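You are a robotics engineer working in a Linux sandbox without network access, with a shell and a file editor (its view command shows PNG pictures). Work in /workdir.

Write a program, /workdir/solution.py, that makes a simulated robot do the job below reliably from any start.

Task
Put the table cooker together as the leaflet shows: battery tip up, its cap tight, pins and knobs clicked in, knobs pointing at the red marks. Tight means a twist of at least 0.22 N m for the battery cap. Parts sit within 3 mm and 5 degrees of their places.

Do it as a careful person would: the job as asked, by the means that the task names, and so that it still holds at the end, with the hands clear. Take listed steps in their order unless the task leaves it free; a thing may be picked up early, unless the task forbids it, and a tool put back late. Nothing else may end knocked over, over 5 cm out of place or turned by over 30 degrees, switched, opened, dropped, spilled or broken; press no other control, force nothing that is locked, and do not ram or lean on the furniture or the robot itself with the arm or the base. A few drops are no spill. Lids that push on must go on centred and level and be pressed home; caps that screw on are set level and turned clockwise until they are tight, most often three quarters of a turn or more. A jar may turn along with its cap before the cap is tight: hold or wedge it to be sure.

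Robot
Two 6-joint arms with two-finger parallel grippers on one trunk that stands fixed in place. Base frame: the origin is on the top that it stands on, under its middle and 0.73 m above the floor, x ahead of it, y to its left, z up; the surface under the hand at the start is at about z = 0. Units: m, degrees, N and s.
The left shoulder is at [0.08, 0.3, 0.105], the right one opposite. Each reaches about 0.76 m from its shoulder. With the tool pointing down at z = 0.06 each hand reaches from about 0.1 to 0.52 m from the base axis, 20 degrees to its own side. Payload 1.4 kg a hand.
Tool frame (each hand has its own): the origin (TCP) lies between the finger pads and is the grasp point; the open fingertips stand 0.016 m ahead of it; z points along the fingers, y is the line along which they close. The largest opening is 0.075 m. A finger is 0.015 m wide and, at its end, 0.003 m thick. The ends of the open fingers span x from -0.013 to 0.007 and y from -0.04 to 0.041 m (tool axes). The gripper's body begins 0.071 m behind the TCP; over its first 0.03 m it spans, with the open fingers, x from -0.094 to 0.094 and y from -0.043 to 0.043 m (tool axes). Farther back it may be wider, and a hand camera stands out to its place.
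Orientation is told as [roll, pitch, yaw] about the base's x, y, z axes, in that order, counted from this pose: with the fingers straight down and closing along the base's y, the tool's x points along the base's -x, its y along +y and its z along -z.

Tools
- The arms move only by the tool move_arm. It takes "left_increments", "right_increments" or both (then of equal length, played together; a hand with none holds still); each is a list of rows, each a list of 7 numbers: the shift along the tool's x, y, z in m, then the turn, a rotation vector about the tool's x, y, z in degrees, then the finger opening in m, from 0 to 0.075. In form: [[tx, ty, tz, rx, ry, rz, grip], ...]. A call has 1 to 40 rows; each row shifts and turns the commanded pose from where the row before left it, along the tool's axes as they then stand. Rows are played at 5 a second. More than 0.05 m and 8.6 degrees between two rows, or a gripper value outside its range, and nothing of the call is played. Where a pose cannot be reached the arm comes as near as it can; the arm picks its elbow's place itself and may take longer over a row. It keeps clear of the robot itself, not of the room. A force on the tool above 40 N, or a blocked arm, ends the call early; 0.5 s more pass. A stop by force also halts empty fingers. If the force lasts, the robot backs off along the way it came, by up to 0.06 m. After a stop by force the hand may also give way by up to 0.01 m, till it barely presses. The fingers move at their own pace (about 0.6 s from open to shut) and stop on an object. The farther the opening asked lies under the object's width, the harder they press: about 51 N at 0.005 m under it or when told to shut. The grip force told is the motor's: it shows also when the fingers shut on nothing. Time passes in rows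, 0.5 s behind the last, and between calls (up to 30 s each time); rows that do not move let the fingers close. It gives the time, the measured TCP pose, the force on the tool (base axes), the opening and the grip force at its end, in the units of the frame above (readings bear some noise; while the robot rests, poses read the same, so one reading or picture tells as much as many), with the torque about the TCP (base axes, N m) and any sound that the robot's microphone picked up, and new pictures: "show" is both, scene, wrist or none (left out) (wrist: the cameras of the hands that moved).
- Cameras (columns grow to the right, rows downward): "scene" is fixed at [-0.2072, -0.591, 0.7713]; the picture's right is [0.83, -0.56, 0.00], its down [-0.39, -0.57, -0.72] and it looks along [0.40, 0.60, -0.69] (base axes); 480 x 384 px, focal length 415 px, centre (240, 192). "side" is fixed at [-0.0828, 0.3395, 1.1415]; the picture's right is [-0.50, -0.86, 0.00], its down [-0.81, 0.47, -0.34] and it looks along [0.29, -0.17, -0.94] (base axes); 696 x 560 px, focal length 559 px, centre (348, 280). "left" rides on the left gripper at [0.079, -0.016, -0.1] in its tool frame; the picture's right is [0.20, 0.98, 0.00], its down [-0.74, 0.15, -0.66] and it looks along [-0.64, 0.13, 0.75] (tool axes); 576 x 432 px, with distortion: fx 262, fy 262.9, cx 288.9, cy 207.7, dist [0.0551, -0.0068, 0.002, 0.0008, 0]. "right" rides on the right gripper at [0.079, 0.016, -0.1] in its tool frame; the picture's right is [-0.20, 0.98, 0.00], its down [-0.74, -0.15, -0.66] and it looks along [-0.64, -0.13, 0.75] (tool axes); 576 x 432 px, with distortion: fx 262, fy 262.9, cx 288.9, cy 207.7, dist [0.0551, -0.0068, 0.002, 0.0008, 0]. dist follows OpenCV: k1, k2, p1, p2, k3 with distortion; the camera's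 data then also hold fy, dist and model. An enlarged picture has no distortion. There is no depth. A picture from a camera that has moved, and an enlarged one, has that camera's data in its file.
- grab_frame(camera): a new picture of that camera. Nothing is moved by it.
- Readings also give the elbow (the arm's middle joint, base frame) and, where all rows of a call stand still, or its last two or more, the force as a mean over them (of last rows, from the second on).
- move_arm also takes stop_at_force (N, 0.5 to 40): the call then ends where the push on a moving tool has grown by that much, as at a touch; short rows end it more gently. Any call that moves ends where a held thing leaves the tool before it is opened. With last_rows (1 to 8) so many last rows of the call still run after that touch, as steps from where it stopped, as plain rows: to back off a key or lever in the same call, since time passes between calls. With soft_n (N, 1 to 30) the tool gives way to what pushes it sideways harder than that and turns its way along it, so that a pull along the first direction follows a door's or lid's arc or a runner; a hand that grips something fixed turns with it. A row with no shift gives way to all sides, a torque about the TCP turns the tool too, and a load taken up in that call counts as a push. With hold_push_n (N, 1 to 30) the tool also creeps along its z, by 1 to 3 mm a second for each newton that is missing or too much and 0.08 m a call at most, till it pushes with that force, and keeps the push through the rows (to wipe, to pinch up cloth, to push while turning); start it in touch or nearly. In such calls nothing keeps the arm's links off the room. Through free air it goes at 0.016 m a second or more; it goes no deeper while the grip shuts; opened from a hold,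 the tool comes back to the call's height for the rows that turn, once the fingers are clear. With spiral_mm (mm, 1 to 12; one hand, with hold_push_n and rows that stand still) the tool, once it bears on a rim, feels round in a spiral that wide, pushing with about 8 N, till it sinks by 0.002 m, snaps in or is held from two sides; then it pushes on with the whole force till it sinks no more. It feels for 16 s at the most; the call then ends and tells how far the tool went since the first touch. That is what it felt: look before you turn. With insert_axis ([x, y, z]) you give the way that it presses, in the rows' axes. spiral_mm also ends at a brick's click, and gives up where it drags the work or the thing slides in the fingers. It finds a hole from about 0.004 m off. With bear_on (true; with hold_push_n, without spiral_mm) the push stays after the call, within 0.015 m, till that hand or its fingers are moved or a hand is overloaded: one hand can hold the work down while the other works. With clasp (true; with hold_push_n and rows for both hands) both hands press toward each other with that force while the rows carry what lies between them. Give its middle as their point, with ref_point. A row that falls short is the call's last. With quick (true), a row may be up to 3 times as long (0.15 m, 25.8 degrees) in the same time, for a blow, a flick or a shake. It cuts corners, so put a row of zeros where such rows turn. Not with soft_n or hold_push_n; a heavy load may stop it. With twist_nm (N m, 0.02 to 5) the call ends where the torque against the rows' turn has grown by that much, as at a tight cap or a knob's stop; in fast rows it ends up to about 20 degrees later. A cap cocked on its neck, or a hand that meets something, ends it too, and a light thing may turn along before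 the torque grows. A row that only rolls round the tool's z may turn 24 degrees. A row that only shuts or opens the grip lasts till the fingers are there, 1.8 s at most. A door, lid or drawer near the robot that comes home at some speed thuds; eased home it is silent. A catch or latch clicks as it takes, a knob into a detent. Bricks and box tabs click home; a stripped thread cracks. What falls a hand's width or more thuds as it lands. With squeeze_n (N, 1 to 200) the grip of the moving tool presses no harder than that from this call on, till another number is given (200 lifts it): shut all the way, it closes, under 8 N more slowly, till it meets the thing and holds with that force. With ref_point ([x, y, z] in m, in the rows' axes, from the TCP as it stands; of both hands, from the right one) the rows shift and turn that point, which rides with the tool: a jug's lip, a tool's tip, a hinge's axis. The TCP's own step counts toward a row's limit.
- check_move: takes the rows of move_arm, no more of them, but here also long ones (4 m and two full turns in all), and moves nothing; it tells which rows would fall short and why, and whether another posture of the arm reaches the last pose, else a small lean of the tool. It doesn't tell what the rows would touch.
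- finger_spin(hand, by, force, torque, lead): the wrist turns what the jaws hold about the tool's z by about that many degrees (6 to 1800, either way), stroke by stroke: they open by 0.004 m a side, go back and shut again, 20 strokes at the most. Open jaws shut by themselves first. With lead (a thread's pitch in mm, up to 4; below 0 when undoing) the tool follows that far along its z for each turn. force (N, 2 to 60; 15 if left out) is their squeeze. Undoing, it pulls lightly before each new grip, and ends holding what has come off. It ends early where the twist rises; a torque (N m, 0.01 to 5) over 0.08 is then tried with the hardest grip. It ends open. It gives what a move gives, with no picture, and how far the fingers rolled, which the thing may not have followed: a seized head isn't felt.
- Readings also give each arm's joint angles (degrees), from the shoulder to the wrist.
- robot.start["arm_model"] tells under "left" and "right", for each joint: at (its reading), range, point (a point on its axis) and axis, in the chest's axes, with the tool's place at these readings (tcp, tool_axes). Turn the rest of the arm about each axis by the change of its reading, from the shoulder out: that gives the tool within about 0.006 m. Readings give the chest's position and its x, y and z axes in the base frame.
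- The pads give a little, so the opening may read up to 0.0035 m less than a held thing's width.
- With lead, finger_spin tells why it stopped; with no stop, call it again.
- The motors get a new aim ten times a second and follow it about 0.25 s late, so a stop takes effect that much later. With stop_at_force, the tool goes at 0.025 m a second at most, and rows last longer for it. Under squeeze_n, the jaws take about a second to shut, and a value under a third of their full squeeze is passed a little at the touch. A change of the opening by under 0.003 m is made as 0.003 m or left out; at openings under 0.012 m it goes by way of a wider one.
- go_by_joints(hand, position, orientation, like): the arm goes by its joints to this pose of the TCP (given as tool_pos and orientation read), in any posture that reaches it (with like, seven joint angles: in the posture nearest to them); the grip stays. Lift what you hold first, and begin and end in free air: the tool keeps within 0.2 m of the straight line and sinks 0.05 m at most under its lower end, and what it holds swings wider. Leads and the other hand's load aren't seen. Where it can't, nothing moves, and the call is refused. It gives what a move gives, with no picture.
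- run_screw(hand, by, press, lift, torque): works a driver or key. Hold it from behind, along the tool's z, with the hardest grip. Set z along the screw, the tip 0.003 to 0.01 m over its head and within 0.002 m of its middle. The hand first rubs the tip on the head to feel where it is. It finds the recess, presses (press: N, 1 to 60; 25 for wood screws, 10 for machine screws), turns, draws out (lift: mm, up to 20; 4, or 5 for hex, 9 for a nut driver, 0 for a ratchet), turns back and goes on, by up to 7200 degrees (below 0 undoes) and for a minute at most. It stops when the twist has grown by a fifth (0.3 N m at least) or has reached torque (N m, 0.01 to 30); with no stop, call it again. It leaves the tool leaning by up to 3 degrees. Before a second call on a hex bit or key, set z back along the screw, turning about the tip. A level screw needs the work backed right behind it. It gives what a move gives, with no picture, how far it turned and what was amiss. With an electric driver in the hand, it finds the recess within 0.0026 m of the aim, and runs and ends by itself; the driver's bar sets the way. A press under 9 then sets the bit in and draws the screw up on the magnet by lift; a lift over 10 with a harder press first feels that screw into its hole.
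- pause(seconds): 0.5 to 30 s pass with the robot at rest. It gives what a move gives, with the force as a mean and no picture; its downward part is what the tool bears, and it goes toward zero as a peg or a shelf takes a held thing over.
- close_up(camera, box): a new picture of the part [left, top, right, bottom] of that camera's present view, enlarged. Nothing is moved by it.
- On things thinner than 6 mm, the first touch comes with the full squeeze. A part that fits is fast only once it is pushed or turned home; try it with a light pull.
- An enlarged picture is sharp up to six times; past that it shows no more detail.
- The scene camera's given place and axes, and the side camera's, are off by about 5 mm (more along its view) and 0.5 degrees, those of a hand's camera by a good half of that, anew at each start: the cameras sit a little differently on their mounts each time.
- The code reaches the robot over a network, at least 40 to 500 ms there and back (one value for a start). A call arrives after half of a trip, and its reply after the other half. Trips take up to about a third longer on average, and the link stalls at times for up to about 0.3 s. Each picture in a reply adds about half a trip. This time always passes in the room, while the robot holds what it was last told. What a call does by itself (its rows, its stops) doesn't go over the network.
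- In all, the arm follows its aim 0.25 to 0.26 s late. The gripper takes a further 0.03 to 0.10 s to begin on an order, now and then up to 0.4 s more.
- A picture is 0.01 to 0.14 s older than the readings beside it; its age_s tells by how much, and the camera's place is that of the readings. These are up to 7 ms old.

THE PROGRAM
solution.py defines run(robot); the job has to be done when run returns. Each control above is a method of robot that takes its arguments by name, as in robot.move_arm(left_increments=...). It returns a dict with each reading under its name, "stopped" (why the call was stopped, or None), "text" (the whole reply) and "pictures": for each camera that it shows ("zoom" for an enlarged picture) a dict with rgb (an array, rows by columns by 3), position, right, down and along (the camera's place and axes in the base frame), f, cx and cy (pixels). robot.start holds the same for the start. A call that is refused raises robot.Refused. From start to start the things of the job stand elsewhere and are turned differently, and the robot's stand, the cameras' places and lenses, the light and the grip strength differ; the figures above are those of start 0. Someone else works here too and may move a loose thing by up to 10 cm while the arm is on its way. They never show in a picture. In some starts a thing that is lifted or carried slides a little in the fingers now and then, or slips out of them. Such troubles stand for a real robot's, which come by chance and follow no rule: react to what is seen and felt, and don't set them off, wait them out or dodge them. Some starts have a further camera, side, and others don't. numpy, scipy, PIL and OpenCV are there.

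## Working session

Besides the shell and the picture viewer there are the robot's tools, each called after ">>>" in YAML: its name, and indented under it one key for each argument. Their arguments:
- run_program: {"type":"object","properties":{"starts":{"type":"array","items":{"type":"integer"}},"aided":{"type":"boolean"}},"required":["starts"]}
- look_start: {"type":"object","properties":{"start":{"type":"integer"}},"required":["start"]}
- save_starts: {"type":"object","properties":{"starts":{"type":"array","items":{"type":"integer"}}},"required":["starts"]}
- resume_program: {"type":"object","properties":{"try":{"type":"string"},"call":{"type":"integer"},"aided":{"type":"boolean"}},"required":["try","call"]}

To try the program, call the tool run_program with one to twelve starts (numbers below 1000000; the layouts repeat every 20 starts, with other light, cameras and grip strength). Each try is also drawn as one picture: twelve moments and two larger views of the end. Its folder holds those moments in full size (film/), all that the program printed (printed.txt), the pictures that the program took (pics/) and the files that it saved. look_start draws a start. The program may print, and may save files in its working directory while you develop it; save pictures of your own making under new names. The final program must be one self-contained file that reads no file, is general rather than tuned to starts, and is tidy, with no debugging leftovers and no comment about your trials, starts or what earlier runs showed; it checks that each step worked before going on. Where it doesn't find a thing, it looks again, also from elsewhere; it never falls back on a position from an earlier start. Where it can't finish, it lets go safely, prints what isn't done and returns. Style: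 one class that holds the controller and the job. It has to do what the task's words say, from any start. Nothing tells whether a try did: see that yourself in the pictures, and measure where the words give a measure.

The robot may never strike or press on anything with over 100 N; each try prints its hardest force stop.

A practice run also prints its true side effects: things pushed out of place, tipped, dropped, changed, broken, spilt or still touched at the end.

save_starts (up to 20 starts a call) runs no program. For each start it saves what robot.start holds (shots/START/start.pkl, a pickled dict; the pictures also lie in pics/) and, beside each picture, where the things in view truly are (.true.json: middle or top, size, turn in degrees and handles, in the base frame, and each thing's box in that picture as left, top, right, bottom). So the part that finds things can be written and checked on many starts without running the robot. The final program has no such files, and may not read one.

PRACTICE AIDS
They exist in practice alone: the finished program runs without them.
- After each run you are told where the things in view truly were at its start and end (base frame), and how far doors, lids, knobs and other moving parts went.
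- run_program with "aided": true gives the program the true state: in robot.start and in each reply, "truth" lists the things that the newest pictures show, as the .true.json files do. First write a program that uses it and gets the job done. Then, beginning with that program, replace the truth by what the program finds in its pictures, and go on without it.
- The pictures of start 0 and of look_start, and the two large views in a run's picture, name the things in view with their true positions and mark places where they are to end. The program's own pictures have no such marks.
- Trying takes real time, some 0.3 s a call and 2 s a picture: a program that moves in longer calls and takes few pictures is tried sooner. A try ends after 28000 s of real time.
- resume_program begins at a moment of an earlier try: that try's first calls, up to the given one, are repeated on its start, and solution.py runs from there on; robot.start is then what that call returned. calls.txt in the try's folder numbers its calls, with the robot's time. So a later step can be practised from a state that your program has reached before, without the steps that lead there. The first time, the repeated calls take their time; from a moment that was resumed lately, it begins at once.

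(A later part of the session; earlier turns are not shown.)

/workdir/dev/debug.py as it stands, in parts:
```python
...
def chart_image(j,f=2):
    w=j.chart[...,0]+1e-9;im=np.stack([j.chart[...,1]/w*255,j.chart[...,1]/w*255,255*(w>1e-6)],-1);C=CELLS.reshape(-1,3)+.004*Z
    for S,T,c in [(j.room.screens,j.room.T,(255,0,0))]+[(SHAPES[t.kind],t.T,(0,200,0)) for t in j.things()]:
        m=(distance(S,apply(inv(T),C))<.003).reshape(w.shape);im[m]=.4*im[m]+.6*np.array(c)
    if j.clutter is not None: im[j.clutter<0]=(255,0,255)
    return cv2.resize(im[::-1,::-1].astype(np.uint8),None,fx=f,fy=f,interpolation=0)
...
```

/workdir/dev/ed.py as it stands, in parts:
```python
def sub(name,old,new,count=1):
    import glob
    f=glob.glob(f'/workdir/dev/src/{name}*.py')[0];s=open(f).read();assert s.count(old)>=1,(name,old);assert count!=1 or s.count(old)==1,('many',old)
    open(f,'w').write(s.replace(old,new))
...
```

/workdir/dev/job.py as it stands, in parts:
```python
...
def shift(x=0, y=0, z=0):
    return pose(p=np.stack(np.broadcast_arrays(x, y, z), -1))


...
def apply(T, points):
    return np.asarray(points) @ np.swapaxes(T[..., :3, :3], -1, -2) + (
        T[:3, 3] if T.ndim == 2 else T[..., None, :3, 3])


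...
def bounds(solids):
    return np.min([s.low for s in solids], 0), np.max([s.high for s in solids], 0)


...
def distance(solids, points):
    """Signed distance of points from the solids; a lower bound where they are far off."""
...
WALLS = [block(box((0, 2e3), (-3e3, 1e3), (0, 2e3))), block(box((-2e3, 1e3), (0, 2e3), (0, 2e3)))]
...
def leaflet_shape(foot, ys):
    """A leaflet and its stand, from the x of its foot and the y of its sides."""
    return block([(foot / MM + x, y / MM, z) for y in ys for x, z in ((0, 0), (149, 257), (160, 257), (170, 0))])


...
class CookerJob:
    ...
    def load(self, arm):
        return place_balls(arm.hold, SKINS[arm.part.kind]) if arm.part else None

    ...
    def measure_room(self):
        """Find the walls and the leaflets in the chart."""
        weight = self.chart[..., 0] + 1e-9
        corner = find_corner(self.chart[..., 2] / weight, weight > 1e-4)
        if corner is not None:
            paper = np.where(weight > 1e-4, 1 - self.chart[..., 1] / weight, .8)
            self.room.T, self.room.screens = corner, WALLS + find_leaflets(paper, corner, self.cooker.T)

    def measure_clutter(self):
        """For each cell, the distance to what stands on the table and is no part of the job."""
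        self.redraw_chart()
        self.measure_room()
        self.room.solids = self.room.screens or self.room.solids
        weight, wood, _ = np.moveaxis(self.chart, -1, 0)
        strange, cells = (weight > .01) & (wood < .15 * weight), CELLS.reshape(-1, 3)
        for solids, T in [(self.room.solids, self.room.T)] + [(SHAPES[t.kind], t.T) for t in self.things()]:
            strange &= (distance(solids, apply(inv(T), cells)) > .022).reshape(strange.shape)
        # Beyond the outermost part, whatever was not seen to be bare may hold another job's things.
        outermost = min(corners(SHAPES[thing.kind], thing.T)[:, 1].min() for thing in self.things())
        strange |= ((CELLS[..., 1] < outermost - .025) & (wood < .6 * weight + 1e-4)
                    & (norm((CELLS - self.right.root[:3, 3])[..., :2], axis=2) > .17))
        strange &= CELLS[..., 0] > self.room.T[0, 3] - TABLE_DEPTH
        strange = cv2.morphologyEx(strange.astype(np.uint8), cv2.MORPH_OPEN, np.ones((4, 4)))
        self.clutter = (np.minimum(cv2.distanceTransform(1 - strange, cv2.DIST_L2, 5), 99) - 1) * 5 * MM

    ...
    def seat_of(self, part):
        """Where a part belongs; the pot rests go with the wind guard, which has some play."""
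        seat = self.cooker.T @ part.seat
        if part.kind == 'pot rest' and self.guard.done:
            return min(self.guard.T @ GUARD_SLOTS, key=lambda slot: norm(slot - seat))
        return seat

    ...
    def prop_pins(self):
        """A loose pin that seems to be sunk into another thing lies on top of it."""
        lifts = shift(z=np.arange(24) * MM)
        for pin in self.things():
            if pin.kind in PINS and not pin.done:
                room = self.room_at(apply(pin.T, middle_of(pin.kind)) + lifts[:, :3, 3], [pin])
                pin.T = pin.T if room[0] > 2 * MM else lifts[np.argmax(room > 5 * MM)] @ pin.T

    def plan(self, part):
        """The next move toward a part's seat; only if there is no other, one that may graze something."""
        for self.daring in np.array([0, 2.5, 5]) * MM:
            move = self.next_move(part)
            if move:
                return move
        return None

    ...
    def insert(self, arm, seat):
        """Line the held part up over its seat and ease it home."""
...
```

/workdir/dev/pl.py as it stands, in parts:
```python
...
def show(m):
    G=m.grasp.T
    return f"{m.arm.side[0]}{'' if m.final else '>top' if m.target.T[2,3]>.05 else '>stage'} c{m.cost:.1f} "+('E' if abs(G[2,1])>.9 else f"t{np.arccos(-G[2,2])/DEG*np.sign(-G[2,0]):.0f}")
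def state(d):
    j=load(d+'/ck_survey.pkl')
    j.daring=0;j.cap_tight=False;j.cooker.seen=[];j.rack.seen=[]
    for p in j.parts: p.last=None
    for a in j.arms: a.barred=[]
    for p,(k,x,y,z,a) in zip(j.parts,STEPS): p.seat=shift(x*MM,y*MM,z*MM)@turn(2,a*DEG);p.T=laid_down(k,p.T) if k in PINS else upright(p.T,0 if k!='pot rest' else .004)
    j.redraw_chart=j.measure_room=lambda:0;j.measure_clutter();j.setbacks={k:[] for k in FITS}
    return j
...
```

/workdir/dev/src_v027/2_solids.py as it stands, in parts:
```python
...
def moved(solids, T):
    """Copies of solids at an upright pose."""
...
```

```bash
cd /workdir/dev; cat > t16.py <<'EOF'
import sys,os,glob;sys.path.insert(0,'/workdir/dev');os.chdir('/tmp')
from pl import *
S={}
for d in sorted(glob.glob('/workdir/runs/02[1-7]*')):
    if os.path.exists(d+'/ck_survey.pkl'): S.setdefault(int(d.split('start')[1].split('_')[0])%20,[]).append(d)
for L in sorted(S):
    d=S[L][-1];j=load(d+'/ck_survey.pkl');lf=j.room.screens[2];lo,hi=bounds([lf])
    out=[]
    for i,p in enumerate(j.parts):
        if p.T is None: continue
        c=apply(inv(j.room.T),p.T[:3,3]);dist=distance([lf],c[None])[0]
        if dist<.13 and (c[1]>hi[1]-.03 or c[1]<lo[1]+.03): out.append(f'{i}:{dist*1e3:.0f}')
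    print(L,d[-12:],'sides',[ (round(bounds([load(e+'/ck_survey.pkl').room.screens[2]])[1][1]*1e3)) for e in S[L]],out)
EOF
timeout 110 python t16.py
```

```text
0 027_start180 sides [-168, -163, -228, -168, -168, -173] ['6:80', '8:91', '10:124', '11:87', '12:49']
1 027_start181 sides [-168, -178, -173, -178, -178] ['6:113', '8:124']
2 027_start182 sides [-188, -178, -178, -168] ['6:110', '8:115']
3 026_start163 sides [-163, -153, -153, -158] ['1:77', '2:100', '8:116']
4 027_start184 sides [-123, -118, -123, -123] ['1:98', '2:43', '6:130']
5 027_start185 sides [-168, -168, -168, -173, -168] ['1:120', '2:65', '6:82']
6 027_start186 sides [-128, -178, -178, -178] ['3:99', '6:105']
7 027_start187 sides [-93, -88, -83, -88] ['2:86']
8 027_start188 sides [-168, -168, -168, -173, -168, -168] ['1:77', '6:86', '8:117']
9 026_start169 sides [-158, -163, -163, -158] ['1:122', '6:94', '11:104', '12:66']
10 026_start170 sides [-168, -168, -168] ['6:94', '8:118']
11 026_start171 sides [-143, -153, -148] ['1:55']
12 026_start172 sides [-153, -148, -153] []
13 027_start193 sides [-163, -148, -158] ['6:81', '8:128']
14 025_start154 sides [-163, -168] ['6:73']
15 027_start195 sides [-133, -128, -123] ['3:66']
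16 027_start196 sides [-128, -128, -128] ['6:64']
17 027_start197 sides [-173, -173, -168, -168] ['5:66', '6:107']
18 025_start158 sides [-158, -158] ['6:96']
19 025_start159 sides [-163, -158, -163] ['2:72']
```

```bash
cd /workdir/dev; ls -d ../runs/02[1-7]* | awk -F'start' '{n=$2; sub(/_.*/,"",n); if (n%20==0||n%20==6||n%20==2) print $0}' | tr '\n' ' '; echo
python - <<'EOF'
s=open('/workdir/dev/pl.py').read()
if 'WIDEN' not in s:
    s=s.replace("    j.redraw_chart=j.measure_room=lambda:0;","    w=float(os.environ.get('WIDEN',0))*MM\n    if w: lo,hi=bounds([j.room.screens[2]]);j.room.screens[2]=leaflet_shape(lo[0],(lo[1]-w,hi[1]+w))\n    j.redraw_chart=j.measure_room=lambda:0;")
    open('/workdir/dev/pl.py','w').write(s)
EOF
(WIDEN=8 timeout 110 python mc.py '[1,2]' 3 '[4,5,11,19,3,8]' > /tmp/m1.txt 2>&1 &) ; WIDEN=8 timeout 110 python mc.py '[3,5,6,9]' 2 '[15,16,17,0,9]' > /tmp/m2.txt 2>&1; sleep 2; cat /tmp/m1.txt /tmp/m2.txt
```

```text
../runs/021_start80 ../runs/022_start100 ../runs/022_start102 ../runs/022_start106 ../runs/023_start106 ../runs/023_start80 ../runs/024_start120 ../runs/024_start122 ../runs/025_start146 ../runs/026_start160 ../runs/026_start162 ../runs/027_start180 ../runs/027_start182 ../runs/027_start186 
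4 [4, 4, 4] 
15 [5, 5] 
16 [4, 5] 
17 [5, 5] 
0 [5, 5] 
9 [4, 4] 
```

```bash
cd /workdir/dev; cat /tmp/m1.txt; cat > t17.py <<'EOF'
import sys,os,glob;sys.path.insert(0,'/workdir/dev');os.chdir('/tmp')
from pl import *
ims=[]
for n in ['023_start80','022_start106','027_start182','027_start180']:
    j=load(f'/workdir/runs/{n}/ck_survey.pkl');a=bounds([j.room.screens[2]])[1][1];j.measure_room();print(n,a,bounds([j.room.screens[2]])[1][1],j.room.T[:2,3]);ims.append(chart_image(j,2)[:260])
cv2.imwrite('/tmp/a.png',np.vstack(ims)[...,::-1])
EOF
timeout 100 python t17.py; ps aux | grep mc.py | head -3
```

```text
4 [4, 4, 4] 
023_start80 -0.22750000000001597 -0.22750000000001597 [0.62 0.62]
022_start106 -0.1275000000000181 -0.1275000000000181 [0.75 0.76]
027_start182 -0.16750000000001725 -0.16750000000001725 [0.73 0.76]
027_start180 -0.17250000000001714 -0.17250000000001714 [0.63 0.62]
agent    16330  0.0  0.0   7696  3108 ?        S    18:55   0:00 timeout 110 python mc.py [1,2] 3 [4,5,11,19,3,8]
agent    16356  0.0  0.0   4320  2656 ?        S    18:57   0:00 grep mc.py
```

View /tmp/a.png

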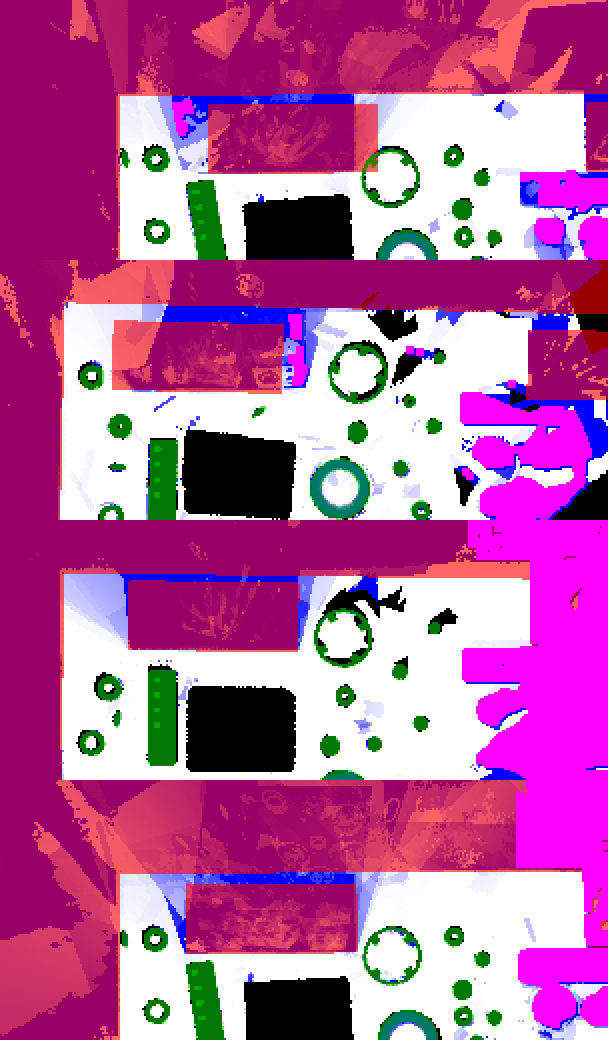

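```bash
cd /workdir/dev; pkill -f mc.py; cat > t18.py <<'EOF'
import sys,os,glob;sys.path.insert(0,'/workdir/dev');os.chdir('/tmp')
from pl import *
j=state('/workdir/runs/'+sys.argv[1])
for i,p in enumerate(j.parts):
    for s in range(4*(i in eval(sys.argv[2]))):
        t=time.time();T=[q.T for q in j.parts];j.prop_pins();[print('propped',q.name,(q.T-U)[2,3]) for q,U in zip(j.parts,T) if q.T is not U and abs(q.T-U).max()>0]
        m=j.plan(p);print(i,m and (m.source.part.name,show(m),j.daring),round(time.time()-t),flush=True)
        if not m: break
        w=m.source.part
        if w.kind==p.kind: w.T,p.T=p.T,w.T;w=p
        w.T=m.target.T
        if m.final: break
    p.T=j.seat_of(p);p.done=True
EOF
(WIDEN=0 timeout 100 python t18.py 027_start185 '[1,2]' > /tmp/m1.txt 2>&1 &) ; WIDEN=8 timeout 100 python t18.py 027_start185 '[1,2]' > /tmp/m2.txt 2>&1; sleep 1; cat /tmp/m1.txt; echo; cat /tmp/m2.txt; grep PLAN ../runs/027_start185/log.txt | head -8 | cut -c1-170
```

```text
1 ('copper pin', 'l>stage c0.0 t-90', np.float64(0.0)) 15
1 ('copper pin', 'l c4.7 t-45', np.float64(0.0)) 3
2 ('ring cover', 'l>stage c0.0 t0', np.float64(0.0)) 2
2 ('white pin', 'l c0.9 t-40', np.float64(0.0)) 0

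1 ('copper pin', 'l>stage c0.0 t-90', np.float64(0.0)) 15
1 ('copper pin', 'l c4.7 t-45', np.float64(0.0)) 3
2 ('ring cover', 'l>stage c0.0 t0', np.float64(0.0)) 2
2 ('white pin', 'l c0.9 t-40', np.float64(0.0)) 0
 173   PLAN drip pan  right final=True c0.7 t27 [284.0 -106.7 0.0 yaw 130.0 tilt 0.0] -> [368.7 173.5 56.0 yaw 167.5 tilt 0.0] cpu 0
 208   PLAN copper pin  left final=False c0.0 t-90 [407.4 407.4 5.5 yaw 1.7 tilt 90.0] -> [130.8 -75.9 5.5 yaw 176.6 tilt 90.0] cpu 14
 233   PLAN copper pin  left final=True c4.7 t-45 [130.8 -75.9 5.5 yaw 176.6 tilt 90.0] -> [343.9 200.6 62.0 yaw -152.5 tilt 0.0] cpu 2
 238     PLAN hemmed 1 True
 238   PLAN copper pin  right final=False c0.0 t90 [127.1 -76.1 5.5 yaw 60.1 tilt 90.0] -> [296.8 -258.1 5.5 yaw 80.0 tilt 90.0] cpu 10
 264   PLAN copper pin  left final=True c4.7 t-45 [296.8 -258.1 5.5 yaw -163.4 tilt 90.0] -> [343.9 200.6 62.0 yaw -152.5 tilt 0.0] cpu 2
 306   PLAN ring cover  left final=False c0.0 t0 [453.2 436.2 0.0 yaw 120.0 tilt 0.0] -> [120.0 -40.0 0.0 yaw -100.0 tilt 0.0] cpu 1
 332   PLAN white pin  left final=True c0.9 t-40 [469.5 430.4 3.6 yaw 33.1 tilt 70.7] -> [341.6 148.6 62.0 yaw -152.5 tilt 0.0] cpu 0
```

```bash
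cd /workdir/dev; (for r in 027_start188 026_start171; do echo $r; WIDEN=8 timeout 55 python t18.py $r '[1,2]'; done > /tmp/m1.txt 2>&1 &) ; for r in 025_start159 026_start163; do echo $r;  WIDEN=8 timeout 55 python t18.py $r '[1,2]'; done > /tmp/m2.txt 2>&1; sleep 5; cat /tmp/m1.txt; echo; cat /tmp/m2.txt
```

```text
027_start188
propped copper pin 0.012
1 ('copper pin', 'l>stage c1.5 t-80', np.float64(0.0)) 7
1 ('copper pin', 'l c3.8 t-45', np.float64(0.0)) 1
2 ('white pin', 'l>stage c1.7 t-120', np.float64(0.0)) 18

025_start159
1 ('copper pin', 'l>top c8.4 t-70', np.float64(0.0)) 3
1 ('copper pin', 'l c3.7 t-40', np.float64(0.0)) 1
2 ('white pin', 'l>stage c0.0 t-80', np.float64(0.0)) 4
2 ('white pin', 'l c4.2 t-45', np.float64(0.0)) 1
026_start163
1 ('copper pin', 'l c3.8 t-45', np.float64(0.0)) 0
2 ('white pin', 'l>stage c3.0 t120', np.float64(0.0)) 10
2 ('white pin', 'r c4.5 t-45', np.float64(0.0)) 3
```

```bash
cd /workdir/dev; python - <<'EOF'
from ed import *
sub('8',"""        self.room.solids = self.room.screens or self.room.solids
""","""        if self.room.screens:
            # The leaflets' sides are known only roughly, so the hands keep a margin there.
            self.room.solids = WALLS + [s for y in (-.008, .008) for s in moved(self.room.screens[2:], shift(y=y))]
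""")
EOF
python build.py; python lint.py; grep -n "def moved" -A6 src/2_solids.py; grep -n "def distance" -A16 src/2_solids.py
timeout 100 python t18.py 027_start180 '[6,8]'
cat > cfg.json <<'EOF'
{"limit":1650,"go_on":1,"only":[13,14],"200":{"only":[1,6,8]},"208":{"only":[0,1]},"228":{"only":[0,1]}}
EOF
```

```text
2682 lines
77:def moved(solids, T):
78-    """Copies of solids at an upright pose."""
79-    copies = [Record(**vars(s)) for s in solids]
80-    for s in copies:
81-        if s.profile is None:
82-            s.planes = s.planes @ inv(T)
83-            s.edges = np.concatenate([apply(T, s.edges[:, :2]), s.edges[:, 2:] @ T[:3, :3].T], 1)
100:def distance(solids, points):
101-    """Signed distance of points from the solids; a lower bound where they are far off."""
102-    best = np.full(len(points), np.inf)
103-    for s in solids:
104-        d = box_distance(s.low, s.high, points)
105-        near = d < .07
106-        if s.profile is None:
107-            outside = (points[near] @ s.planes[:, :3].T + s.planes[:, 3]).max(1)
108-            d[near] = np.where(outside > 0, np.maximum(outside, d[near]), outside)
109-        else:
110-            local = points[near] - s.at
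111-            P = np.c_[norm(local[:, :2], axis=1), local[:, 2]][:, None] - s.profile
112-            D = np.roll(s.profile, -1, 0) - s.profile
113-            t = np.clip((P * D).sum(2) / (D * D).sum(1), 0, 1)
114-            crossed = ((P[..., 1] >= 0) != (P[..., 1] >= D[:, 1])) & (
115-                (P[..., 0] * D[:, 1] - P[..., 1] * D[:, 0]) * D[:, 1] < 0)
116-            d[near] = norm(P - t[..., None] * D, axis=2).min(1) * (1 - 2 * (crossed.sum(1) % 2))
6 ('ring cover', 'l c0.9 t10', np.float64(0.0)) 0
8 ('wind guard', 'l c2.1 t10', np.float64(0.0)) 0
```

>>> run_program:
  starts: [200,208,228,202,222,205,203,207,211,214,217,219]

```text
start 200: the program ran to its end; ended at 1326 s after 529 calls; force stops 0; side effects: none; picture: runs/028_start200/film.png
truly, at the start (base frame, m): table cooker middle [0.268, 0.17, 0.044], turned -87.0 degrees; drip pan middle [0.201, -0.1, 0.009], turned -94.0 degrees; burner head middle [-0.035, 0.418, 0.01], turned 75.0 degrees; inner flame crown middle [0.168, -0.331, 0.011], turned -174.0 degrees; brass flame ring middle [0.281, 0.522, 0.006], turned 103.0 degrees; flame ring cover middle [0.459, 0.523, 0.006], turned 173.0 degrees; crown cover middle [-0.067, -0.226, 0.007], turned 153.0 degrees; wind guard middle [0.411, -0.06, 0.011], turned -89.0 degrees; pot rest middle [0.378, 0.418, 0.032], turned -82.0 degrees; pot rest middle [0.341, 0.413, 0.032], turned -82.0 degrees; pot rest middle [0.303, 0.407, 0.032], turned -82.0 degrees; pot rest middle [0.265, 0.402, 0.032], turned -82.0 degrees; battery middle [0.405, -0.284, 0.031], turned -100.0 degrees; knob collar middle [0.261, -0.238, 0.004], turned -21.0 degrees; knob collar middle [0.461, -0.214, 0.004], turned -124.0 degrees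; spark plug middle [0.102, 0.552, 0.006], turned -106.0 degrees
truly, at the end (base frame, m): table cooker middle [0.268, 0.17, 0.044], turned -87.0 degrees; drip pan middle [0.201, -0.1, 0.009], turned -94.0 degrees; burner head middle [-0.035, 0.418, 0.01], turned 75.0 degrees; inner flame crown middle [0.168, -0.331, 0.011], turned -174.0 degrees; brass flame ring middle [0.281, 0.522, 0.006], turned 103.0 degrees; flame ring cover middle [0.513, 0.495, 0.006], turned 180.0 degrees; crown cover middle [-0.067, -0.226, 0.007], turned 153.0 degrees; wind guard middle [0.252, 0.212, 0.067], turned -177.0 degrees; pot rest middle [0.378, 0.418, 0.032], turned -82.0 degrees; pot rest middle [0.341, 0.413, 0.032], turned -82.0 degrees; pot rest middle [0.303, 0.407, 0.032], turned -82.0 degrees; pot rest middle [0.265, 0.402, 0.032], turned -82.0 degrees; battery middle [0.405, -0.284, 0.031], turned -100.0 degrees; knob collar middle [0.261, -0.238, 0.004], turned -21.0 degrees; knob collar middle [0.461, -0.214, 0.004], turned -124.0 degrees; spark plug middle [0.102, 0.552, 0.006], turned -106.0 degrees
the ring cover could not be fitted: the hands cannot get at the ring cover
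not done: [6] real 1629

start 208: the program ran to its end; ended at 473 s after 247 calls; force stops 0; side effects: none; picture: runs/028_start208/film.png
truly, at the start (base frame, m): table cooker middle [0.348, 0.117, 0.044], turned -87.0 degrees; drip pan middle [0.196, -0.142, 0.009], turned -90.0 degrees; burner head middle [0.206, 0.374, 0.01], turned 74.0 degrees; inner flame crown middle [0.482, -0.293, 0.011], turned -118.0 degrees; brass flame ring middle [0.326, 0.468, 0.006], turned -73.0 degrees; flame ring cover middle [0.461, 0.459, 0.006], turned -118.0 degrees; crown cover middle [0.539, -0.254, 0.007], turned -125.0 degrees; wind guard middle [0.554, -0.131, 0.011], turned 11.0 degrees; pot rest middle [0.48, 0.326, 0.032], turned -96.0 degrees; pot rest middle [0.443, 0.33, 0.032], turned -96.0 degrees; pot rest middle [0.405, 0.334, 0.032], turned -96.0 degrees; pot rest middle [0.367, 0.339, 0.032], turned -96.0 degrees; battery middle [0.461, -0.365, 0.031], turned 112.0 degrees; knob collar middle [0.231, -0.322, 0.004], turned -26.0 degrees; knob collar middle [0.369, -0.392, 0.004], turned -153.0 degrees; spark plug middle [0.374, 0.503, 0.006], turned -72.0 degrees
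truly, at the end (base frame, m): table cooker middle [0.347, 0.117, 0.044], turned -87.0 degrees; drip pan middle [0.335, 0.159, 0.065], turned -137.0 degrees; burner head middle [0.206, 0.374, 0.01], turned 74.0 degrees; inner flame crown middle [0.482, -0.293, 0.011], turned -118.0 degrees; brass flame ring middle [0.326, 0.468, 0.006], turned -73.0 degrees; flame ring cover middle [0.46, 0.459, 0.006], turned -119.0 degrees; crown cover middle [0.539, -0.254, 0.007], turned -125.0 degrees; wind guard middle [0.554, -0.131, 0.011], turned 11.0 degrees; pot rest middle [0.48, 0.326, 0.032], turned -96.0 degrees; pot rest middle [0.443, 0.33, 0.032], turned -96.0 degrees; pot rest middle [0.405, 0.334, 0.032], turned -96.0 degrees; pot rest middle [0.367, 0.339, 0.032], turned -96.0 degrees; battery middle [0.461, -0.365, 0.031], turned 112.0 degrees; knob collar middle [0.231, -0.322, 0.004], turned -26.0 degrees; knob collar middle [0.369, -0.392, 0.004], turned -153.0 degrees; spark plug middle [0.374, 0.503, 0.006], turned -72.0 degrees
not done: [] real 578

start 228: the program ran to its end; ended at 629 s after 298 calls; force stops 0; side effects: none; picture: runs/028_start228/film.png
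truly, at the start (base frame, m): table cooker middle [0.348, 0.117, 0.044], turned -87.0 degrees; drip pan middle [0.196, -0.142, 0.009], turned -90.0 degrees; burner head middle [0.206, 0.374, 0.01], turned 74.0 degrees; inner flame crown middle [0.482, -0.293, 0.011], turned -118.0 degrees; brass flame ring middle [0.326, 0.468, 0.006], turned -73.0 degrees; flame ring cover middle [0.461, 0.459, 0.006], turned -118.0 degrees; crown cover middle [0.539, -0.254, 0.007], turned -125.0 degrees; wind guard middle [0.554, -0.131, 0.011], turned 11.0 degrees; pot rest middle [0.48, 0.326, 0.032], turned -96.0 degrees; pot rest middle [0.443, 0.33, 0.032], turned -96.0 degrees; pot rest middle [0.405, 0.334, 0.032], turned -96.0 degrees; pot rest middle [0.367, 0.339, 0.032], turned -96.0 degrees; battery middle [0.461, -0.365, 0.031], turned 112.0 degrees; knob collar middle [0.231, -0.322, 0.004], turned -26.0 degrees; knob collar middle [0.369, -0.392, 0.004], turned -153.0 degrees; spark plug middle [0.374, 0.503, 0.006], turned -72.0 degrees
truly, at the end (base frame, m): table cooker middle [0.348, 0.117, 0.044], turned -87.0 degrees; drip pan middle [0.335, 0.159, 0.065], turned -179.0 degrees; burner head middle [0.206, 0.374, 0.01], turned 74.0 degrees; inner flame crown middle [0.482, -0.293, 0.011], turned -118.0 degrees; brass flame ring middle [0.326, 0.468, 0.006], turned -73.0 degrees; flame ring cover middle [0.462, 0.459, 0.006], turned -117.0 degrees; crown cover middle [0.539, -0.254, 0.007], turned -125.0 degrees; wind guard middle [0.554, -0.131, 0.011], turned 11.0 degrees; pot rest middle [0.48, 0.326, 0.032], turned -96.0 degrees; pot rest middle [0.443, 0.33, 0.032], turned -96.0 degrees; pot rest middle [0.405, 0.334, 0.032], turned -96.0 degrees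; pot rest middle [0.367, 0.339, 0.032], turned -96.0 degrees; battery middle [0.461, -0.365, 0.031], turned 112.0 degrees; knob collar middle [0.231, -0.322, 0.004], turned -26.0 degrees; knob collar middle [0.369, -0.392, 0.004], turned -153.0 degrees; spark plug middle [0.374, 0.503, 0.006], turned -72.0 degrees
not done: [] real 743

start 202: the program ran to its end; ended at 764 s after 358 calls; force stops 0; side effects: none; picture: runs/028_start202/film.png
truly, at the start (base frame, m): table cooker middle [0.336, 0.315, 0.044], turned -90.0 degrees; drip pan middle [0.153, 0.065, 0.009], turned 91.0 degrees; burner head middle [0.164, 0.585, 0.01], turned -53.0 degrees; inner flame crown middle [0.178, -0.212, 0.011], turned 147.0 degrees; brass flame ring middle [0.302, 0.687, 0.006], turned 112.0 degrees; flame ring cover middle [0.433, 0.644, 0.006], turned 99.0 degrees; crown cover middle [0.58, -0.164, 0.007], turned -138.0 degrees; wind guard middle [0.559, 0.062, 0.011], turned 165.0 degrees; pot rest middle [0.464, 0.515, 0.032], turned -90.0 degrees; pot rest middle [0.426, 0.516, 0.032], turned -90.0 degrees; pot rest middle [0.388, 0.516, 0.032], turned -90.0 degrees; pot rest middle [0.35, 0.516, 0.032], turned -90.0 degrees; battery middle [0.474, -0.078, 0.031], turned 123.0 degrees; knob collar middle [0.414, 0.059, 0.004], turned 110.0 degrees; knob collar middle [0.141, -0.128, 0.004], turned 126.0 degrees; spark plug middle [0.361, 0.623, 0.006], turned -12.0 degrees
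truly, at the end (base frame, m): table cooker middle [0.336, 0.315, 0.044], turned -90.0 degrees; drip pan middle [0.153, 0.065, 0.009], turned 91.0 degrees; burner head middle [0.164, 0.585, 0.01], turned -53.0 degrees; inner flame crown middle [0.178, -0.212, 0.011], turned 147.0 degrees; brass flame ring middle [0.302, 0.687, 0.006], turned 112.0 degrees; flame ring cover middle [0.433, 0.644, 0.006], turned 99.0 degrees; crown cover middle [0.58, -0.164, 0.007], turned -138.0 degrees; wind guard middle [0.559, 0.062, 0.011], turned 165.0 degrees; pot rest middle [0.464, 0.515, 0.032], turned -90.0 degrees; pot rest middle [0.426, 0.516, 0.032], turned -90.0 degrees; pot rest middle [0.388, 0.516, 0.032], turned -90.0 degrees; pot rest middle [0.35, 0.516, 0.032], turned -90.0 degrees; battery middle [0.39, 0.22, 0.044], turned -128.0 degrees; knob collar middle [0.414, 0.059, 0.004], turned 110.0 degrees; knob collar middle [0.141, -0.128, 0.004], turned 126.0 degrees; spark plug middle [0.361, 0.623, 0.006], turned -12.0 degrees
The cap is tight after 2.04 turns.
not done: [] real 954

start 222: the program ran to its end; ended at 975 s after 509 calls; force stops 0; side effects: none; picture: runs/028_start222/film.png
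truly, at the start (base frame, m): table cooker middle [0.336, 0.315, 0.044], turned -90.0 degrees; drip pan middle [0.153, 0.065, 0.009], turned 91.0 degrees; burner head middle [0.164, 0.585, 0.01], turned -53.0 degrees; inner flame crown middle [0.178, -0.212, 0.011], turned 147.0 degrees; brass flame ring middle [0.302, 0.687, 0.006], turned 112.0 degrees; flame ring cover middle [0.433, 0.644, 0.006], turned 99.0 degrees; crown cover middle [0.58, -0.164, 0.007], turned -138.0 degrees; wind guard middle [0.559, 0.062, 0.011], turned 165.0 degrees; pot rest middle [0.464, 0.515, 0.032], turned -90.0 degrees; pot rest middle [0.426, 0.516, 0.032], turned -90.0 degrees; pot rest middle [0.388, 0.516, 0.032], turned -90.0 degrees; pot rest middle [0.35, 0.516, 0.032], turned -90.0 degrees; battery middle [0.474, -0.078, 0.031], turned 123.0 degrees; knob collar middle [0.414, 0.059, 0.004], turned 110.0 degrees; knob collar middle [0.141, -0.128, 0.004], turned 126.0 degrees; spark plug middle [0.361, 0.623, 0.006], turned -12.0 degrees
truly, at the end (base frame, m): table cooker middle [0.336, 0.314, 0.044], turned -90.0 degrees; drip pan middle [0.153, 0.065, 0.009], turned 91.0 degrees; burner head middle [0.164, 0.585, 0.01], turned -53.0 degrees; inner flame crown middle [0.178, -0.212, 0.011], turned 147.0 degrees; brass flame ring middle [0.302, 0.687, 0.006], turned 112.0 degrees; flame ring cover middle [0.433, 0.644, 0.006], turned 99.0 degrees; crown cover middle [0.58, -0.164, 0.007], turned -138.0 degrees; wind guard middle [0.559, 0.062, 0.011], turned 165.0 degrees; pot rest middle [0.464, 0.515, 0.032], turned -90.0 degrees; pot rest middle [0.426, 0.516, 0.032], turned -90.0 degrees; pot rest middle [0.388, 0.516, 0.032], turned -90.0 degrees; pot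 rest middle [0.35, 0.516, 0.032], turned -90.0 degrees; battery middle [0.391, 0.219, 0.045], turned -158.0 degrees; knob collar middle [0.414, 0.059, 0.004], turned 110.0 degrees; knob collar middle [0.141, -0.128, 0.004], turned 126.0 degrees; spark plug middle [0.361, 0.623, 0.006], turned -12.0 degrees
The cap is tight after 1.45 turns.
not done: [] real 1298

start 205: the program ran to its end; ended at 765 s after 329 calls; force stops 0; side effects: none; picture: runs/028_start205/film.png
truly, at the start (base frame, m): table cooker middle [0.376, 0.13, 0.044], turned -93.0 degrees; drip pan middle [0.281, -0.106, 0.009], turned -89.0 degrees; burner head middle [0.165, 0.408, 0.01], turned 95.0 degrees; inner flame crown middle [0.039, -0.112, 0.011], turned 16.0 degrees; brass flame ring middle [0.33, 0.454, 0.006], turned 125.0 degrees; flame ring cover middle [0.453, 0.432, 0.006], turned -112.0 degrees; crown cover middle [0.627, -0.256, 0.007], turned -34.0 degrees; wind guard middle [0.464, -0.141, 0.011], turned 4.0 degrees; pot rest middle [0.453, 0.329, 0.032], turned -90.0 degrees; pot rest middle [0.415, 0.329, 0.032], turned -90.0 degrees; pot rest middle [0.377, 0.329, 0.032], turned -90.0 degrees; pot rest middle [0.339, 0.329, 0.032], turned -90.0 degrees; battery middle [0.568, -0.265, 0.031], turned -9.0 degrees; knob collar middle [0.151, -0.294, 0.004], turned -68.0 degrees; knob collar middle [0.197, 0.027, 0.004], turned 0.0 degrees; spark plug middle [0.452, 0.426, 0.008], turned -59.0 degrees
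truly, at the end (base frame, m): table cooker middle [0.376, 0.13, 0.044], turned -93.0 degrees; drip pan middle [0.281, -0.106, 0.009], turned -89.0 degrees; burner head middle [0.165, 0.408, 0.01], turned 95.0 degrees; inner flame crown middle [0.039, -0.112, 0.011], turned 16.0 degrees; brass flame ring middle [0.33, 0.454, 0.006], turned 125.0 degrees; flame ring cover middle [0.453, 0.432, 0.006], turned -112.0 degrees; crown cover middle [0.627, -0.256, 0.007], turned -34.0 degrees; wind guard middle [0.464, -0.141, 0.011], turned 4.0 degrees; pot rest middle [0.453, 0.329, 0.032], turned -90.0 degrees; pot rest middle [0.415, 0.329, 0.032], turned -90.0 degrees; pot rest middle [0.377, 0.329, 0.032], turned -90.0 degrees; pot rest middle [0.339, 0.329, 0.032], turned -90.0 degrees; battery middle [0.427, 0.033, 0.044], turned 18.0 degrees; knob collar middle [0.151, -0.294, 0.004], turned -68.0 degrees; knob collar middle [0.197, 0.027, 0.004], turned 0.0 degrees; battery cap middle [0.427, 0.032, 0.069], turned -6.0 degrees
The cap is tight after 2.05 turns.
not done: [] real 909

start 203: the program ran to its end; ended at 570 s after 273 calls; force stops 0; side effects: none; picture: runs/028_start203/film.png
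truly, at the start (base frame, m): table cooker middle [0.298, 0.128, 0.044], turned -86.0 degrees; drip pan middle [0.283, -0.125, 0.009], turned -90.0 degrees; burner head middle [0.231, 0.508, 0.01], turned 12.0 degrees; inner flame crown middle [0.495, -0.252, 0.011], turned 33.0 degrees; brass flame ring middle [0.334, 0.463, 0.006], turned -117.0 degrees; flame ring cover middle [0.181, 0.362, 0.006], turned 130.0 degrees; crown cover middle [0.161, -0.277, 0.007], turned 14.0 degrees; wind guard middle [0.492, -0.119, 0.011], turned -94.0 degrees; pot rest middle [0.466, 0.352, 0.032], turned -89.0 degrees; pot rest middle [0.428, 0.351, 0.032], turned -89.0 degrees; pot rest middle [0.39, 0.35, 0.032], turned -89.0 degrees; pot rest middle [0.352, 0.349, 0.032], turned -89.0 degrees; battery middle [0.463, -0.323, 0.031], turned -53.0 degrees; knob collar middle [0.151, -0.065, 0.004], turned 161.0 degrees; knob collar middle [0.055, -0.149, 0.004], turned -41.0 degrees; spark plug middle [0.562, 0.518, 0.006], turned -152.0 degrees
truly, at the end (base frame, m): table cooker middle [0.298, 0.128, 0.044], turned -86.0 degrees; drip pan middle [0.283, -0.125, 0.009], turned -90.0 degrees; burner head middle [0.231, 0.508, 0.01], turned 12.0 degrees; inner flame crown middle [0.495, -0.252, 0.011], turned 33.0 degrees; brass flame ring middle [0.334, 0.463, 0.006], turned -117.0 degrees; flame ring cover middle [0.181, 0.362, 0.006], turned 130.0 degrees; crown cover middle [0.161, -0.277, 0.007], turned 14.0 degrees; wind guard middle [0.492, -0.119, 0.011], turned -94.0 degrees; pot rest middle [0.466, 0.352, 0.032], turned -89.0 degrees; pot rest middle [0.428, 0.351, 0.032], turned -89.0 degrees; pot rest middle [0.39, 0.35, 0.032], turned -89.0 degrees;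 pot rest middle [0.352, 0.349, 0.032], turned -89.0 degrees; battery middle [0.36, 0.037, 0.044], turned -78.0 degrees; knob collar middle [0.151, -0.065, 0.004], turned 161.0 degrees; knob collar middle [0.055, -0.149, 0.004], turned -41.0 degrees; spark plug middle [0.562, 0.518, 0.006], turned -152.0 degrees
The cap is tight after 2.06 turns.
not done: [] real 743

start 207: the program ran to its end; ended at 635 s after 292 calls; force stops 0; side effects: none; picture: runs/028_start207/film.png
truly, at the start (base frame, m): table cooker middle [0.319, 0.16, 0.044], turned -91.0 degrees; drip pan middle [0.267, -0.079, 0.009], turned -89.0 degrees; burner head middle [0.314, 0.46, 0.01], turned 78.0 degrees; inner flame crown middle [0.129, -0.096, 0.011], turned 148.0 degrees; brass flame ring middle [0.404, 0.442, 0.006], turned -174.0 degrees; flame ring cover middle [0.182, 0.55, 0.006], turned -97.0 degrees; crown cover middle [0.426, -0.192, 0.007], turned 8.0 degrees; wind guard middle [0.542, -0.095, 0.011], turned -79.0 degrees; pot rest middle [0.432, 0.354, 0.032], turned -93.0 degrees; pot rest middle [0.394, 0.356, 0.032], turned -93.0 degrees; pot rest middle [0.356, 0.357, 0.032], turned -93.0 degrees; pot rest middle [0.318, 0.359, 0.032], turned -93.0 degrees; battery middle [0.426, -0.303, 0.031], turned -58.0 degrees; knob collar middle [0.203, -0.234, 0.004], turned -4.0 degrees; knob collar middle [0.274, -0.346, 0.004], turned -14.0 degrees; spark plug middle [0.425, 0.52, 0.006], turned 103.0 degrees
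truly, at the end (base frame, m): table cooker middle [0.319, 0.16, 0.044], turned -91.0 degrees; drip pan middle [0.267, -0.079, 0.009], turned -89.0 degrees; burner head middle [0.314, 0.46, 0.01], turned 78.0 degrees; inner flame crown middle [0.129, -0.096, 0.011], turned 148.0 degrees; brass flame ring middle [0.404, 0.442, 0.006], turned -174.0 degrees; flame ring cover middle [0.182, 0.55, 0.006], turned -97.0 degrees; crown cover middle [0.426, -0.192, 0.007], turned 8.0 degrees; wind guard middle [0.542, -0.095, 0.011], turned -79.0 degrees; pot rest middle [0.432, 0.354, 0.032], turned -93.0 degrees; pot rest middle [0.394, 0.356, 0.032], turned -93.0 degrees; pot rest middle [0.356, 0.357, 0.032], turned -93.0 degrees; pot rest middle [0.318, 0.359, 0.032], turned -93.0 degrees; battery middle [0.373, 0.064, 0.044], turned 40.0 degrees; knob collar middle [0.203, -0.234, 0.004], turned -4.0 degrees; knob collar middle [0.274, -0.346, 0.004], turned -14.0 degrees; spark plug middle [0.425, 0.52, 0.006], turned 103.0 degrees
The cap is tight after 2.07 turns.
not done: [] real 777

start 211: the program ran to its end; ended at 785 s after 333 calls; force stops 0; side effects: none; picture: runs/028_start211/film.png
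truly, at the start (base frame, m): table cooker middle [0.329, 0.13, 0.044], turned -85.0 degrees; drip pan middle [0.251, -0.131, 0.009], turned -91.0 degrees; burner head middle [0.294, 0.486, 0.01], turned 173.0 degrees; inner flame crown middle [0.299, -0.405, 0.011], turned 111.0 degrees; brass flame ring middle [0.378, 0.512, 0.006], turned -93.0 degrees; flame ring cover middle [0.388, 0.414, 0.006], turned 122.0 degrees; crown cover middle [0.461, -0.273, 0.007], turned 44.0 degrees; wind guard middle [0.503, -0.134, 0.011], turned 77.0 degrees; pot rest middle [0.453, 0.329, 0.032], turned -90.0 degrees; pot rest middle [0.415, 0.329, 0.032], turned -90.0 degrees; pot rest middle [0.377, 0.329, 0.032], turned -90.0 degrees; pot rest middle [0.339, 0.329, 0.032], turned -90.0 degrees; battery middle [0.434, -0.365, 0.031], turned -17.0 degrees; knob collar middle [0.115, -0.176, 0.004], turned -28.0 degrees; knob collar middle [0.276, -0.322, 0.004], turned 163.0 degrees; spark plug middle [0.496, 0.18, 0.006], turned -150.0 degrees
truly, at the end (base frame, m): table cooker middle [0.329, 0.13, 0.044], turned -85.0 degrees; drip pan middle [0.251, -0.131, 0.009], turned -91.0 degrees; burner head middle [0.294, 0.486, 0.01], turned 173.0 degrees; inner flame crown middle [0.299, -0.405, 0.011], turned 111.0 degrees; brass flame ring middle [0.378, 0.512, 0.006], turned -93.0 degrees; flame ring cover middle [0.388, 0.414, 0.006], turned 122.0 degrees; crown cover middle [0.461, -0.273, 0.007], turned 44.0 degrees; wind guard middle [0.503, -0.134, 0.011], turned 77.0 degrees; pot rest middle [0.453, 0.329, 0.032], turned -90.0 degrees; pot rest middle [0.415, 0.329, 0.032], turned -90.0 degrees; pot rest middle [0.377, 0.329, 0.032], turned -90.0 degrees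; pot rest middle [0.339, 0.329, 0.032], turned -90.0 degrees; battery middle [0.393, 0.041, 0.044], turned 27.0 degrees; knob collar middle [0.115, -0.176, 0.004], turned -28.0 degrees; knob collar middle [0.276, -0.322, 0.004], turned 163.0 degrees; spark plug middle [0.496, 0.18, 0.006], turned -150.0 degrees
The cap is tight after 2.13 turns.
not done: [] real 1015

start 214: the program ran to its end; ended at 645 s after 279 calls; force stops 0; side effects: none; picture: runs/028_start214/film.png
truly, at the start (base frame, m): table cooker middle [0.273, 0.116, 0.044], turned -95.0 degrees; drip pan middle [0.287, -0.14, 0.009], turned -91.0 degrees; burner head middle [0.163, 0.411, 0.01], turned 8.0 degrees; inner flame crown middle [0.375, -0.396, 0.011], turned 153.0 degrees; brass flame ring middle [0.354, 0.457, 0.006], turned -81.0 degrees; flame ring cover middle [0.466, 0.445, 0.006], turned -86.0 degrees; crown cover middle [0.474, -0.277, 0.007], turned 68.0 degrees; wind guard middle [0.462, -0.128, 0.011], turned -82.0 degrees; pot rest middle [0.431, 0.329, 0.032], turned -92.0 degrees; pot rest middle [0.393, 0.331, 0.032], turned -92.0 degrees; pot rest middle [0.355, 0.332, 0.032], turned -92.0 degrees; pot rest middle [0.317, 0.334, 0.032], turned -92.0 degrees; battery middle [0.471, -0.357, 0.031], turned 135.0 degrees; knob collar middle [0.193, -0.288, 0.004], turned 169.0 degrees; knob collar middle [0.227, -0.38, 0.004], turned -135.0 degrees; flame sensor middle [0.437, 0.247, 0.006], turned -44.0 degrees
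truly, at the end (base frame, m): table cooker middle [0.273, 0.116, 0.044], turned -95.0 degrees; drip pan middle [0.287, -0.14, 0.009], turned -91.0 degrees; burner head middle [0.163, 0.411, 0.01], turned 8.0 degrees; inner flame crown middle [0.375, -0.396, 0.011], turned 153.0 degrees; brass flame ring middle [0.354, 0.457, 0.006], turned -81.0 degrees; flame ring cover middle [0.466, 0.445, 0.006], turned -86.0 degrees; crown cover middle [0.474, -0.277, 0.007], turned 68.0 degrees; wind guard middle [0.462, -0.128, 0.011], turned -82.0 degrees; pot rest middle [0.431, 0.329, 0.032], turned -92.0 degrees; pot rest middle [0.393, 0.331, 0.032], turned -92.0 degrees; pot rest middle [0.355, 0.332, 0.032], turned -92.0 degrees; pot rest middle [0.317, 0.334, 0.032], turned -92.0 degrees; knob collar middle [0.193, -0.288, 0.004], turned 169.0 degrees; knob collar middle [0.227, -0.38, 0.004], turned -135.0 degrees; flame sensor middle [0.437, 0.247, 0.006], turned -44.0 degrees; battery cap middle [0.319, 0.016, 0.069], turned -149.0 degrees
The cap is tight after 2.06 turns.
not done: [] real 806

start 217: the program ran to its end; ended at 797 s after 333 calls; force stops 0; side effects: none; picture: runs/028_start217/film.png
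truly, at the start (base frame, m): table cooker middle [0.299, 0.323, 0.044], turned -83.0 degrees; drip pan middle [0.229, 0.074, 0.009], turned 1.0 degrees; burner head middle [0.113, 0.419, 0.01], turned 3.0 degrees; inner flame crown middle [0.46, 0.172, 0.011], turned 153.0 degrees; brass flame ring middle [0.281, 0.686, 0.006], turned -103.0 degrees; flame ring cover middle [0.485, 0.699, 0.006], turned 50.0 degrees; crown cover middle [0.384, -0.069, 0.007], turned -21.0 degrees; wind guard middle [0.56, 0.047, 0.011], turned -172.0 degrees; pot rest middle [0.458, 0.536, 0.032], turned -100.0 degrees; pot rest middle [0.42, 0.542, 0.032], turned -100.0 degrees; pot rest middle [0.383, 0.548, 0.032], turned -100.0 degrees; pot rest middle [0.346, 0.554, 0.032], turned -100.0 degrees; battery middle [0.512, -0.16, 0.031], turned 58.0 degrees; knob collar middle [0.534, -0.083, 0.004], turned -156.0 degrees; knob collar middle [0.146, -0.07, 0.004], turned 94.0 degrees; spark plug middle [0.474, 0.263, 0.006], turned 169.0 degrees
truly, at the end (base frame, m): table cooker middle [0.299, 0.322, 0.044], turned -83.0 degrees; drip pan middle [0.229, 0.074, 0.009], turned 1.0 degrees; burner head middle [0.113, 0.419, 0.01], turned 3.0 degrees; inner flame crown middle [0.46, 0.172, 0.011], turned 153.0 degrees; brass flame ring middle [0.281, 0.686, 0.006], turned -103.0 degrees; flame ring cover middle [0.485, 0.699, 0.006], turned 50.0 degrees; crown cover middle [0.384, -0.069, 0.007], turned -21.0 degrees; wind guard middle [0.56, 0.047, 0.011], turned -172.0 degrees; pot rest middle [0.458, 0.536, 0.032], turned -100.0 degrees; pot rest middle [0.42, 0.542, 0.032], turned -100.0 degrees; pot rest middle [0.383, 0.548, 0.032], turned -100.0 degrees; pot rest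 middle [0.346, 0.554, 0.032], turned -100.0 degrees; battery middle [0.365, 0.235, 0.044], turned 155.0 degrees; knob collar middle [0.534, -0.083, 0.004], turned -156.0 degrees; knob collar middle [0.146, -0.07, 0.004], turned 94.0 degrees; spark plug middle [0.474, 0.263, 0.006], turned 169.0 degrees
The cap is tight after 2.06 turns.
not done: [] real 955

start 219: the program ran to its end; ended at 774 s after 343 calls; force stops 0; side effects: none; picture: runs/028_start219/film.png
truly, at the start (base frame, m): table cooker middle [0.28, 0.162, 0.044], turned -90.0 degrees; drip pan middle [0.253, -0.081, 0.009], turned -92.0 degrees; burner head middle [0.296, 0.464, 0.01], turned 45.0 degrees; inner flame crown middle [0.124, -0.149, 0.011], turned -46.0 degrees; brass flame ring middle [0.186, 0.435, 0.006], turned 131.0 degrees; flame ring cover middle [0.192, 0.533, 0.006], turned -75.0 degrees; crown cover middle [0.561, -0.294, 0.007], turned -30.0 degrees; wind guard middle [0.592, -0.116, 0.011], turned 82.0 degrees; pot rest middle [0.468, 0.356, 0.032], turned -95.0 degrees; pot rest middle [0.43, 0.36, 0.032], turned -95.0 degrees; pot rest middle [0.392, 0.363, 0.032], turned -95.0 degrees; pot rest middle [0.354, 0.367, 0.032], turned -95.0 degrees; battery middle [0.374, -0.138, 0.031], turned 21.0 degrees; knob collar middle [0.477, -0.309, 0.004], turned 133.0 degrees; knob collar middle [0.345, -0.328, 0.004], turned 150.0 degrees; spark plug middle [0.438, 0.489, 0.006], turned 26.0 degrees
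truly, at the end (base frame, m): table cooker middle [0.28, 0.162, 0.044], turned -90.0 degrees; drip pan middle [0.253, -0.081, 0.009], turned -92.0 degrees; burner head middle [0.296, 0.464, 0.01], turned 45.0 degrees; inner flame crown middle [0.124, -0.149, 0.011], turned -46.0 degrees; brass flame ring middle [0.186, 0.435, 0.006], turned 131.0 degrees; flame ring cover middle [0.192, 0.533, 0.006], turned -75.0 degrees; crown cover middle [0.561, -0.294, 0.007], turned -30.0 degrees; wind guard middle [0.592, -0.116, 0.011], turned 82.0 degrees; pot rest middle [0.468, 0.356, 0.032], turned -95.0 degrees; pot rest middle [0.43, 0.36, 0.032], turned -95.0 degrees; pot rest middle [0.392, 0.363, 0.032], turned -95.0 degrees; pot rest middle [0.354, 0.367, 0.032], turned -95.0 degrees; battery middle [0.334, 0.067, 0.044], turned 70.0 degrees; knob collar middle [0.477, -0.309, 0.004], turned 133.0 degrees; knob collar middle [0.345, -0.328, 0.004], turned 150.0 degrees; spark plug middle [0.438, 0.489, 0.006], turned 26.0 degrees
The cap is tight after 2.06 turns.
not done: [] real 933
```

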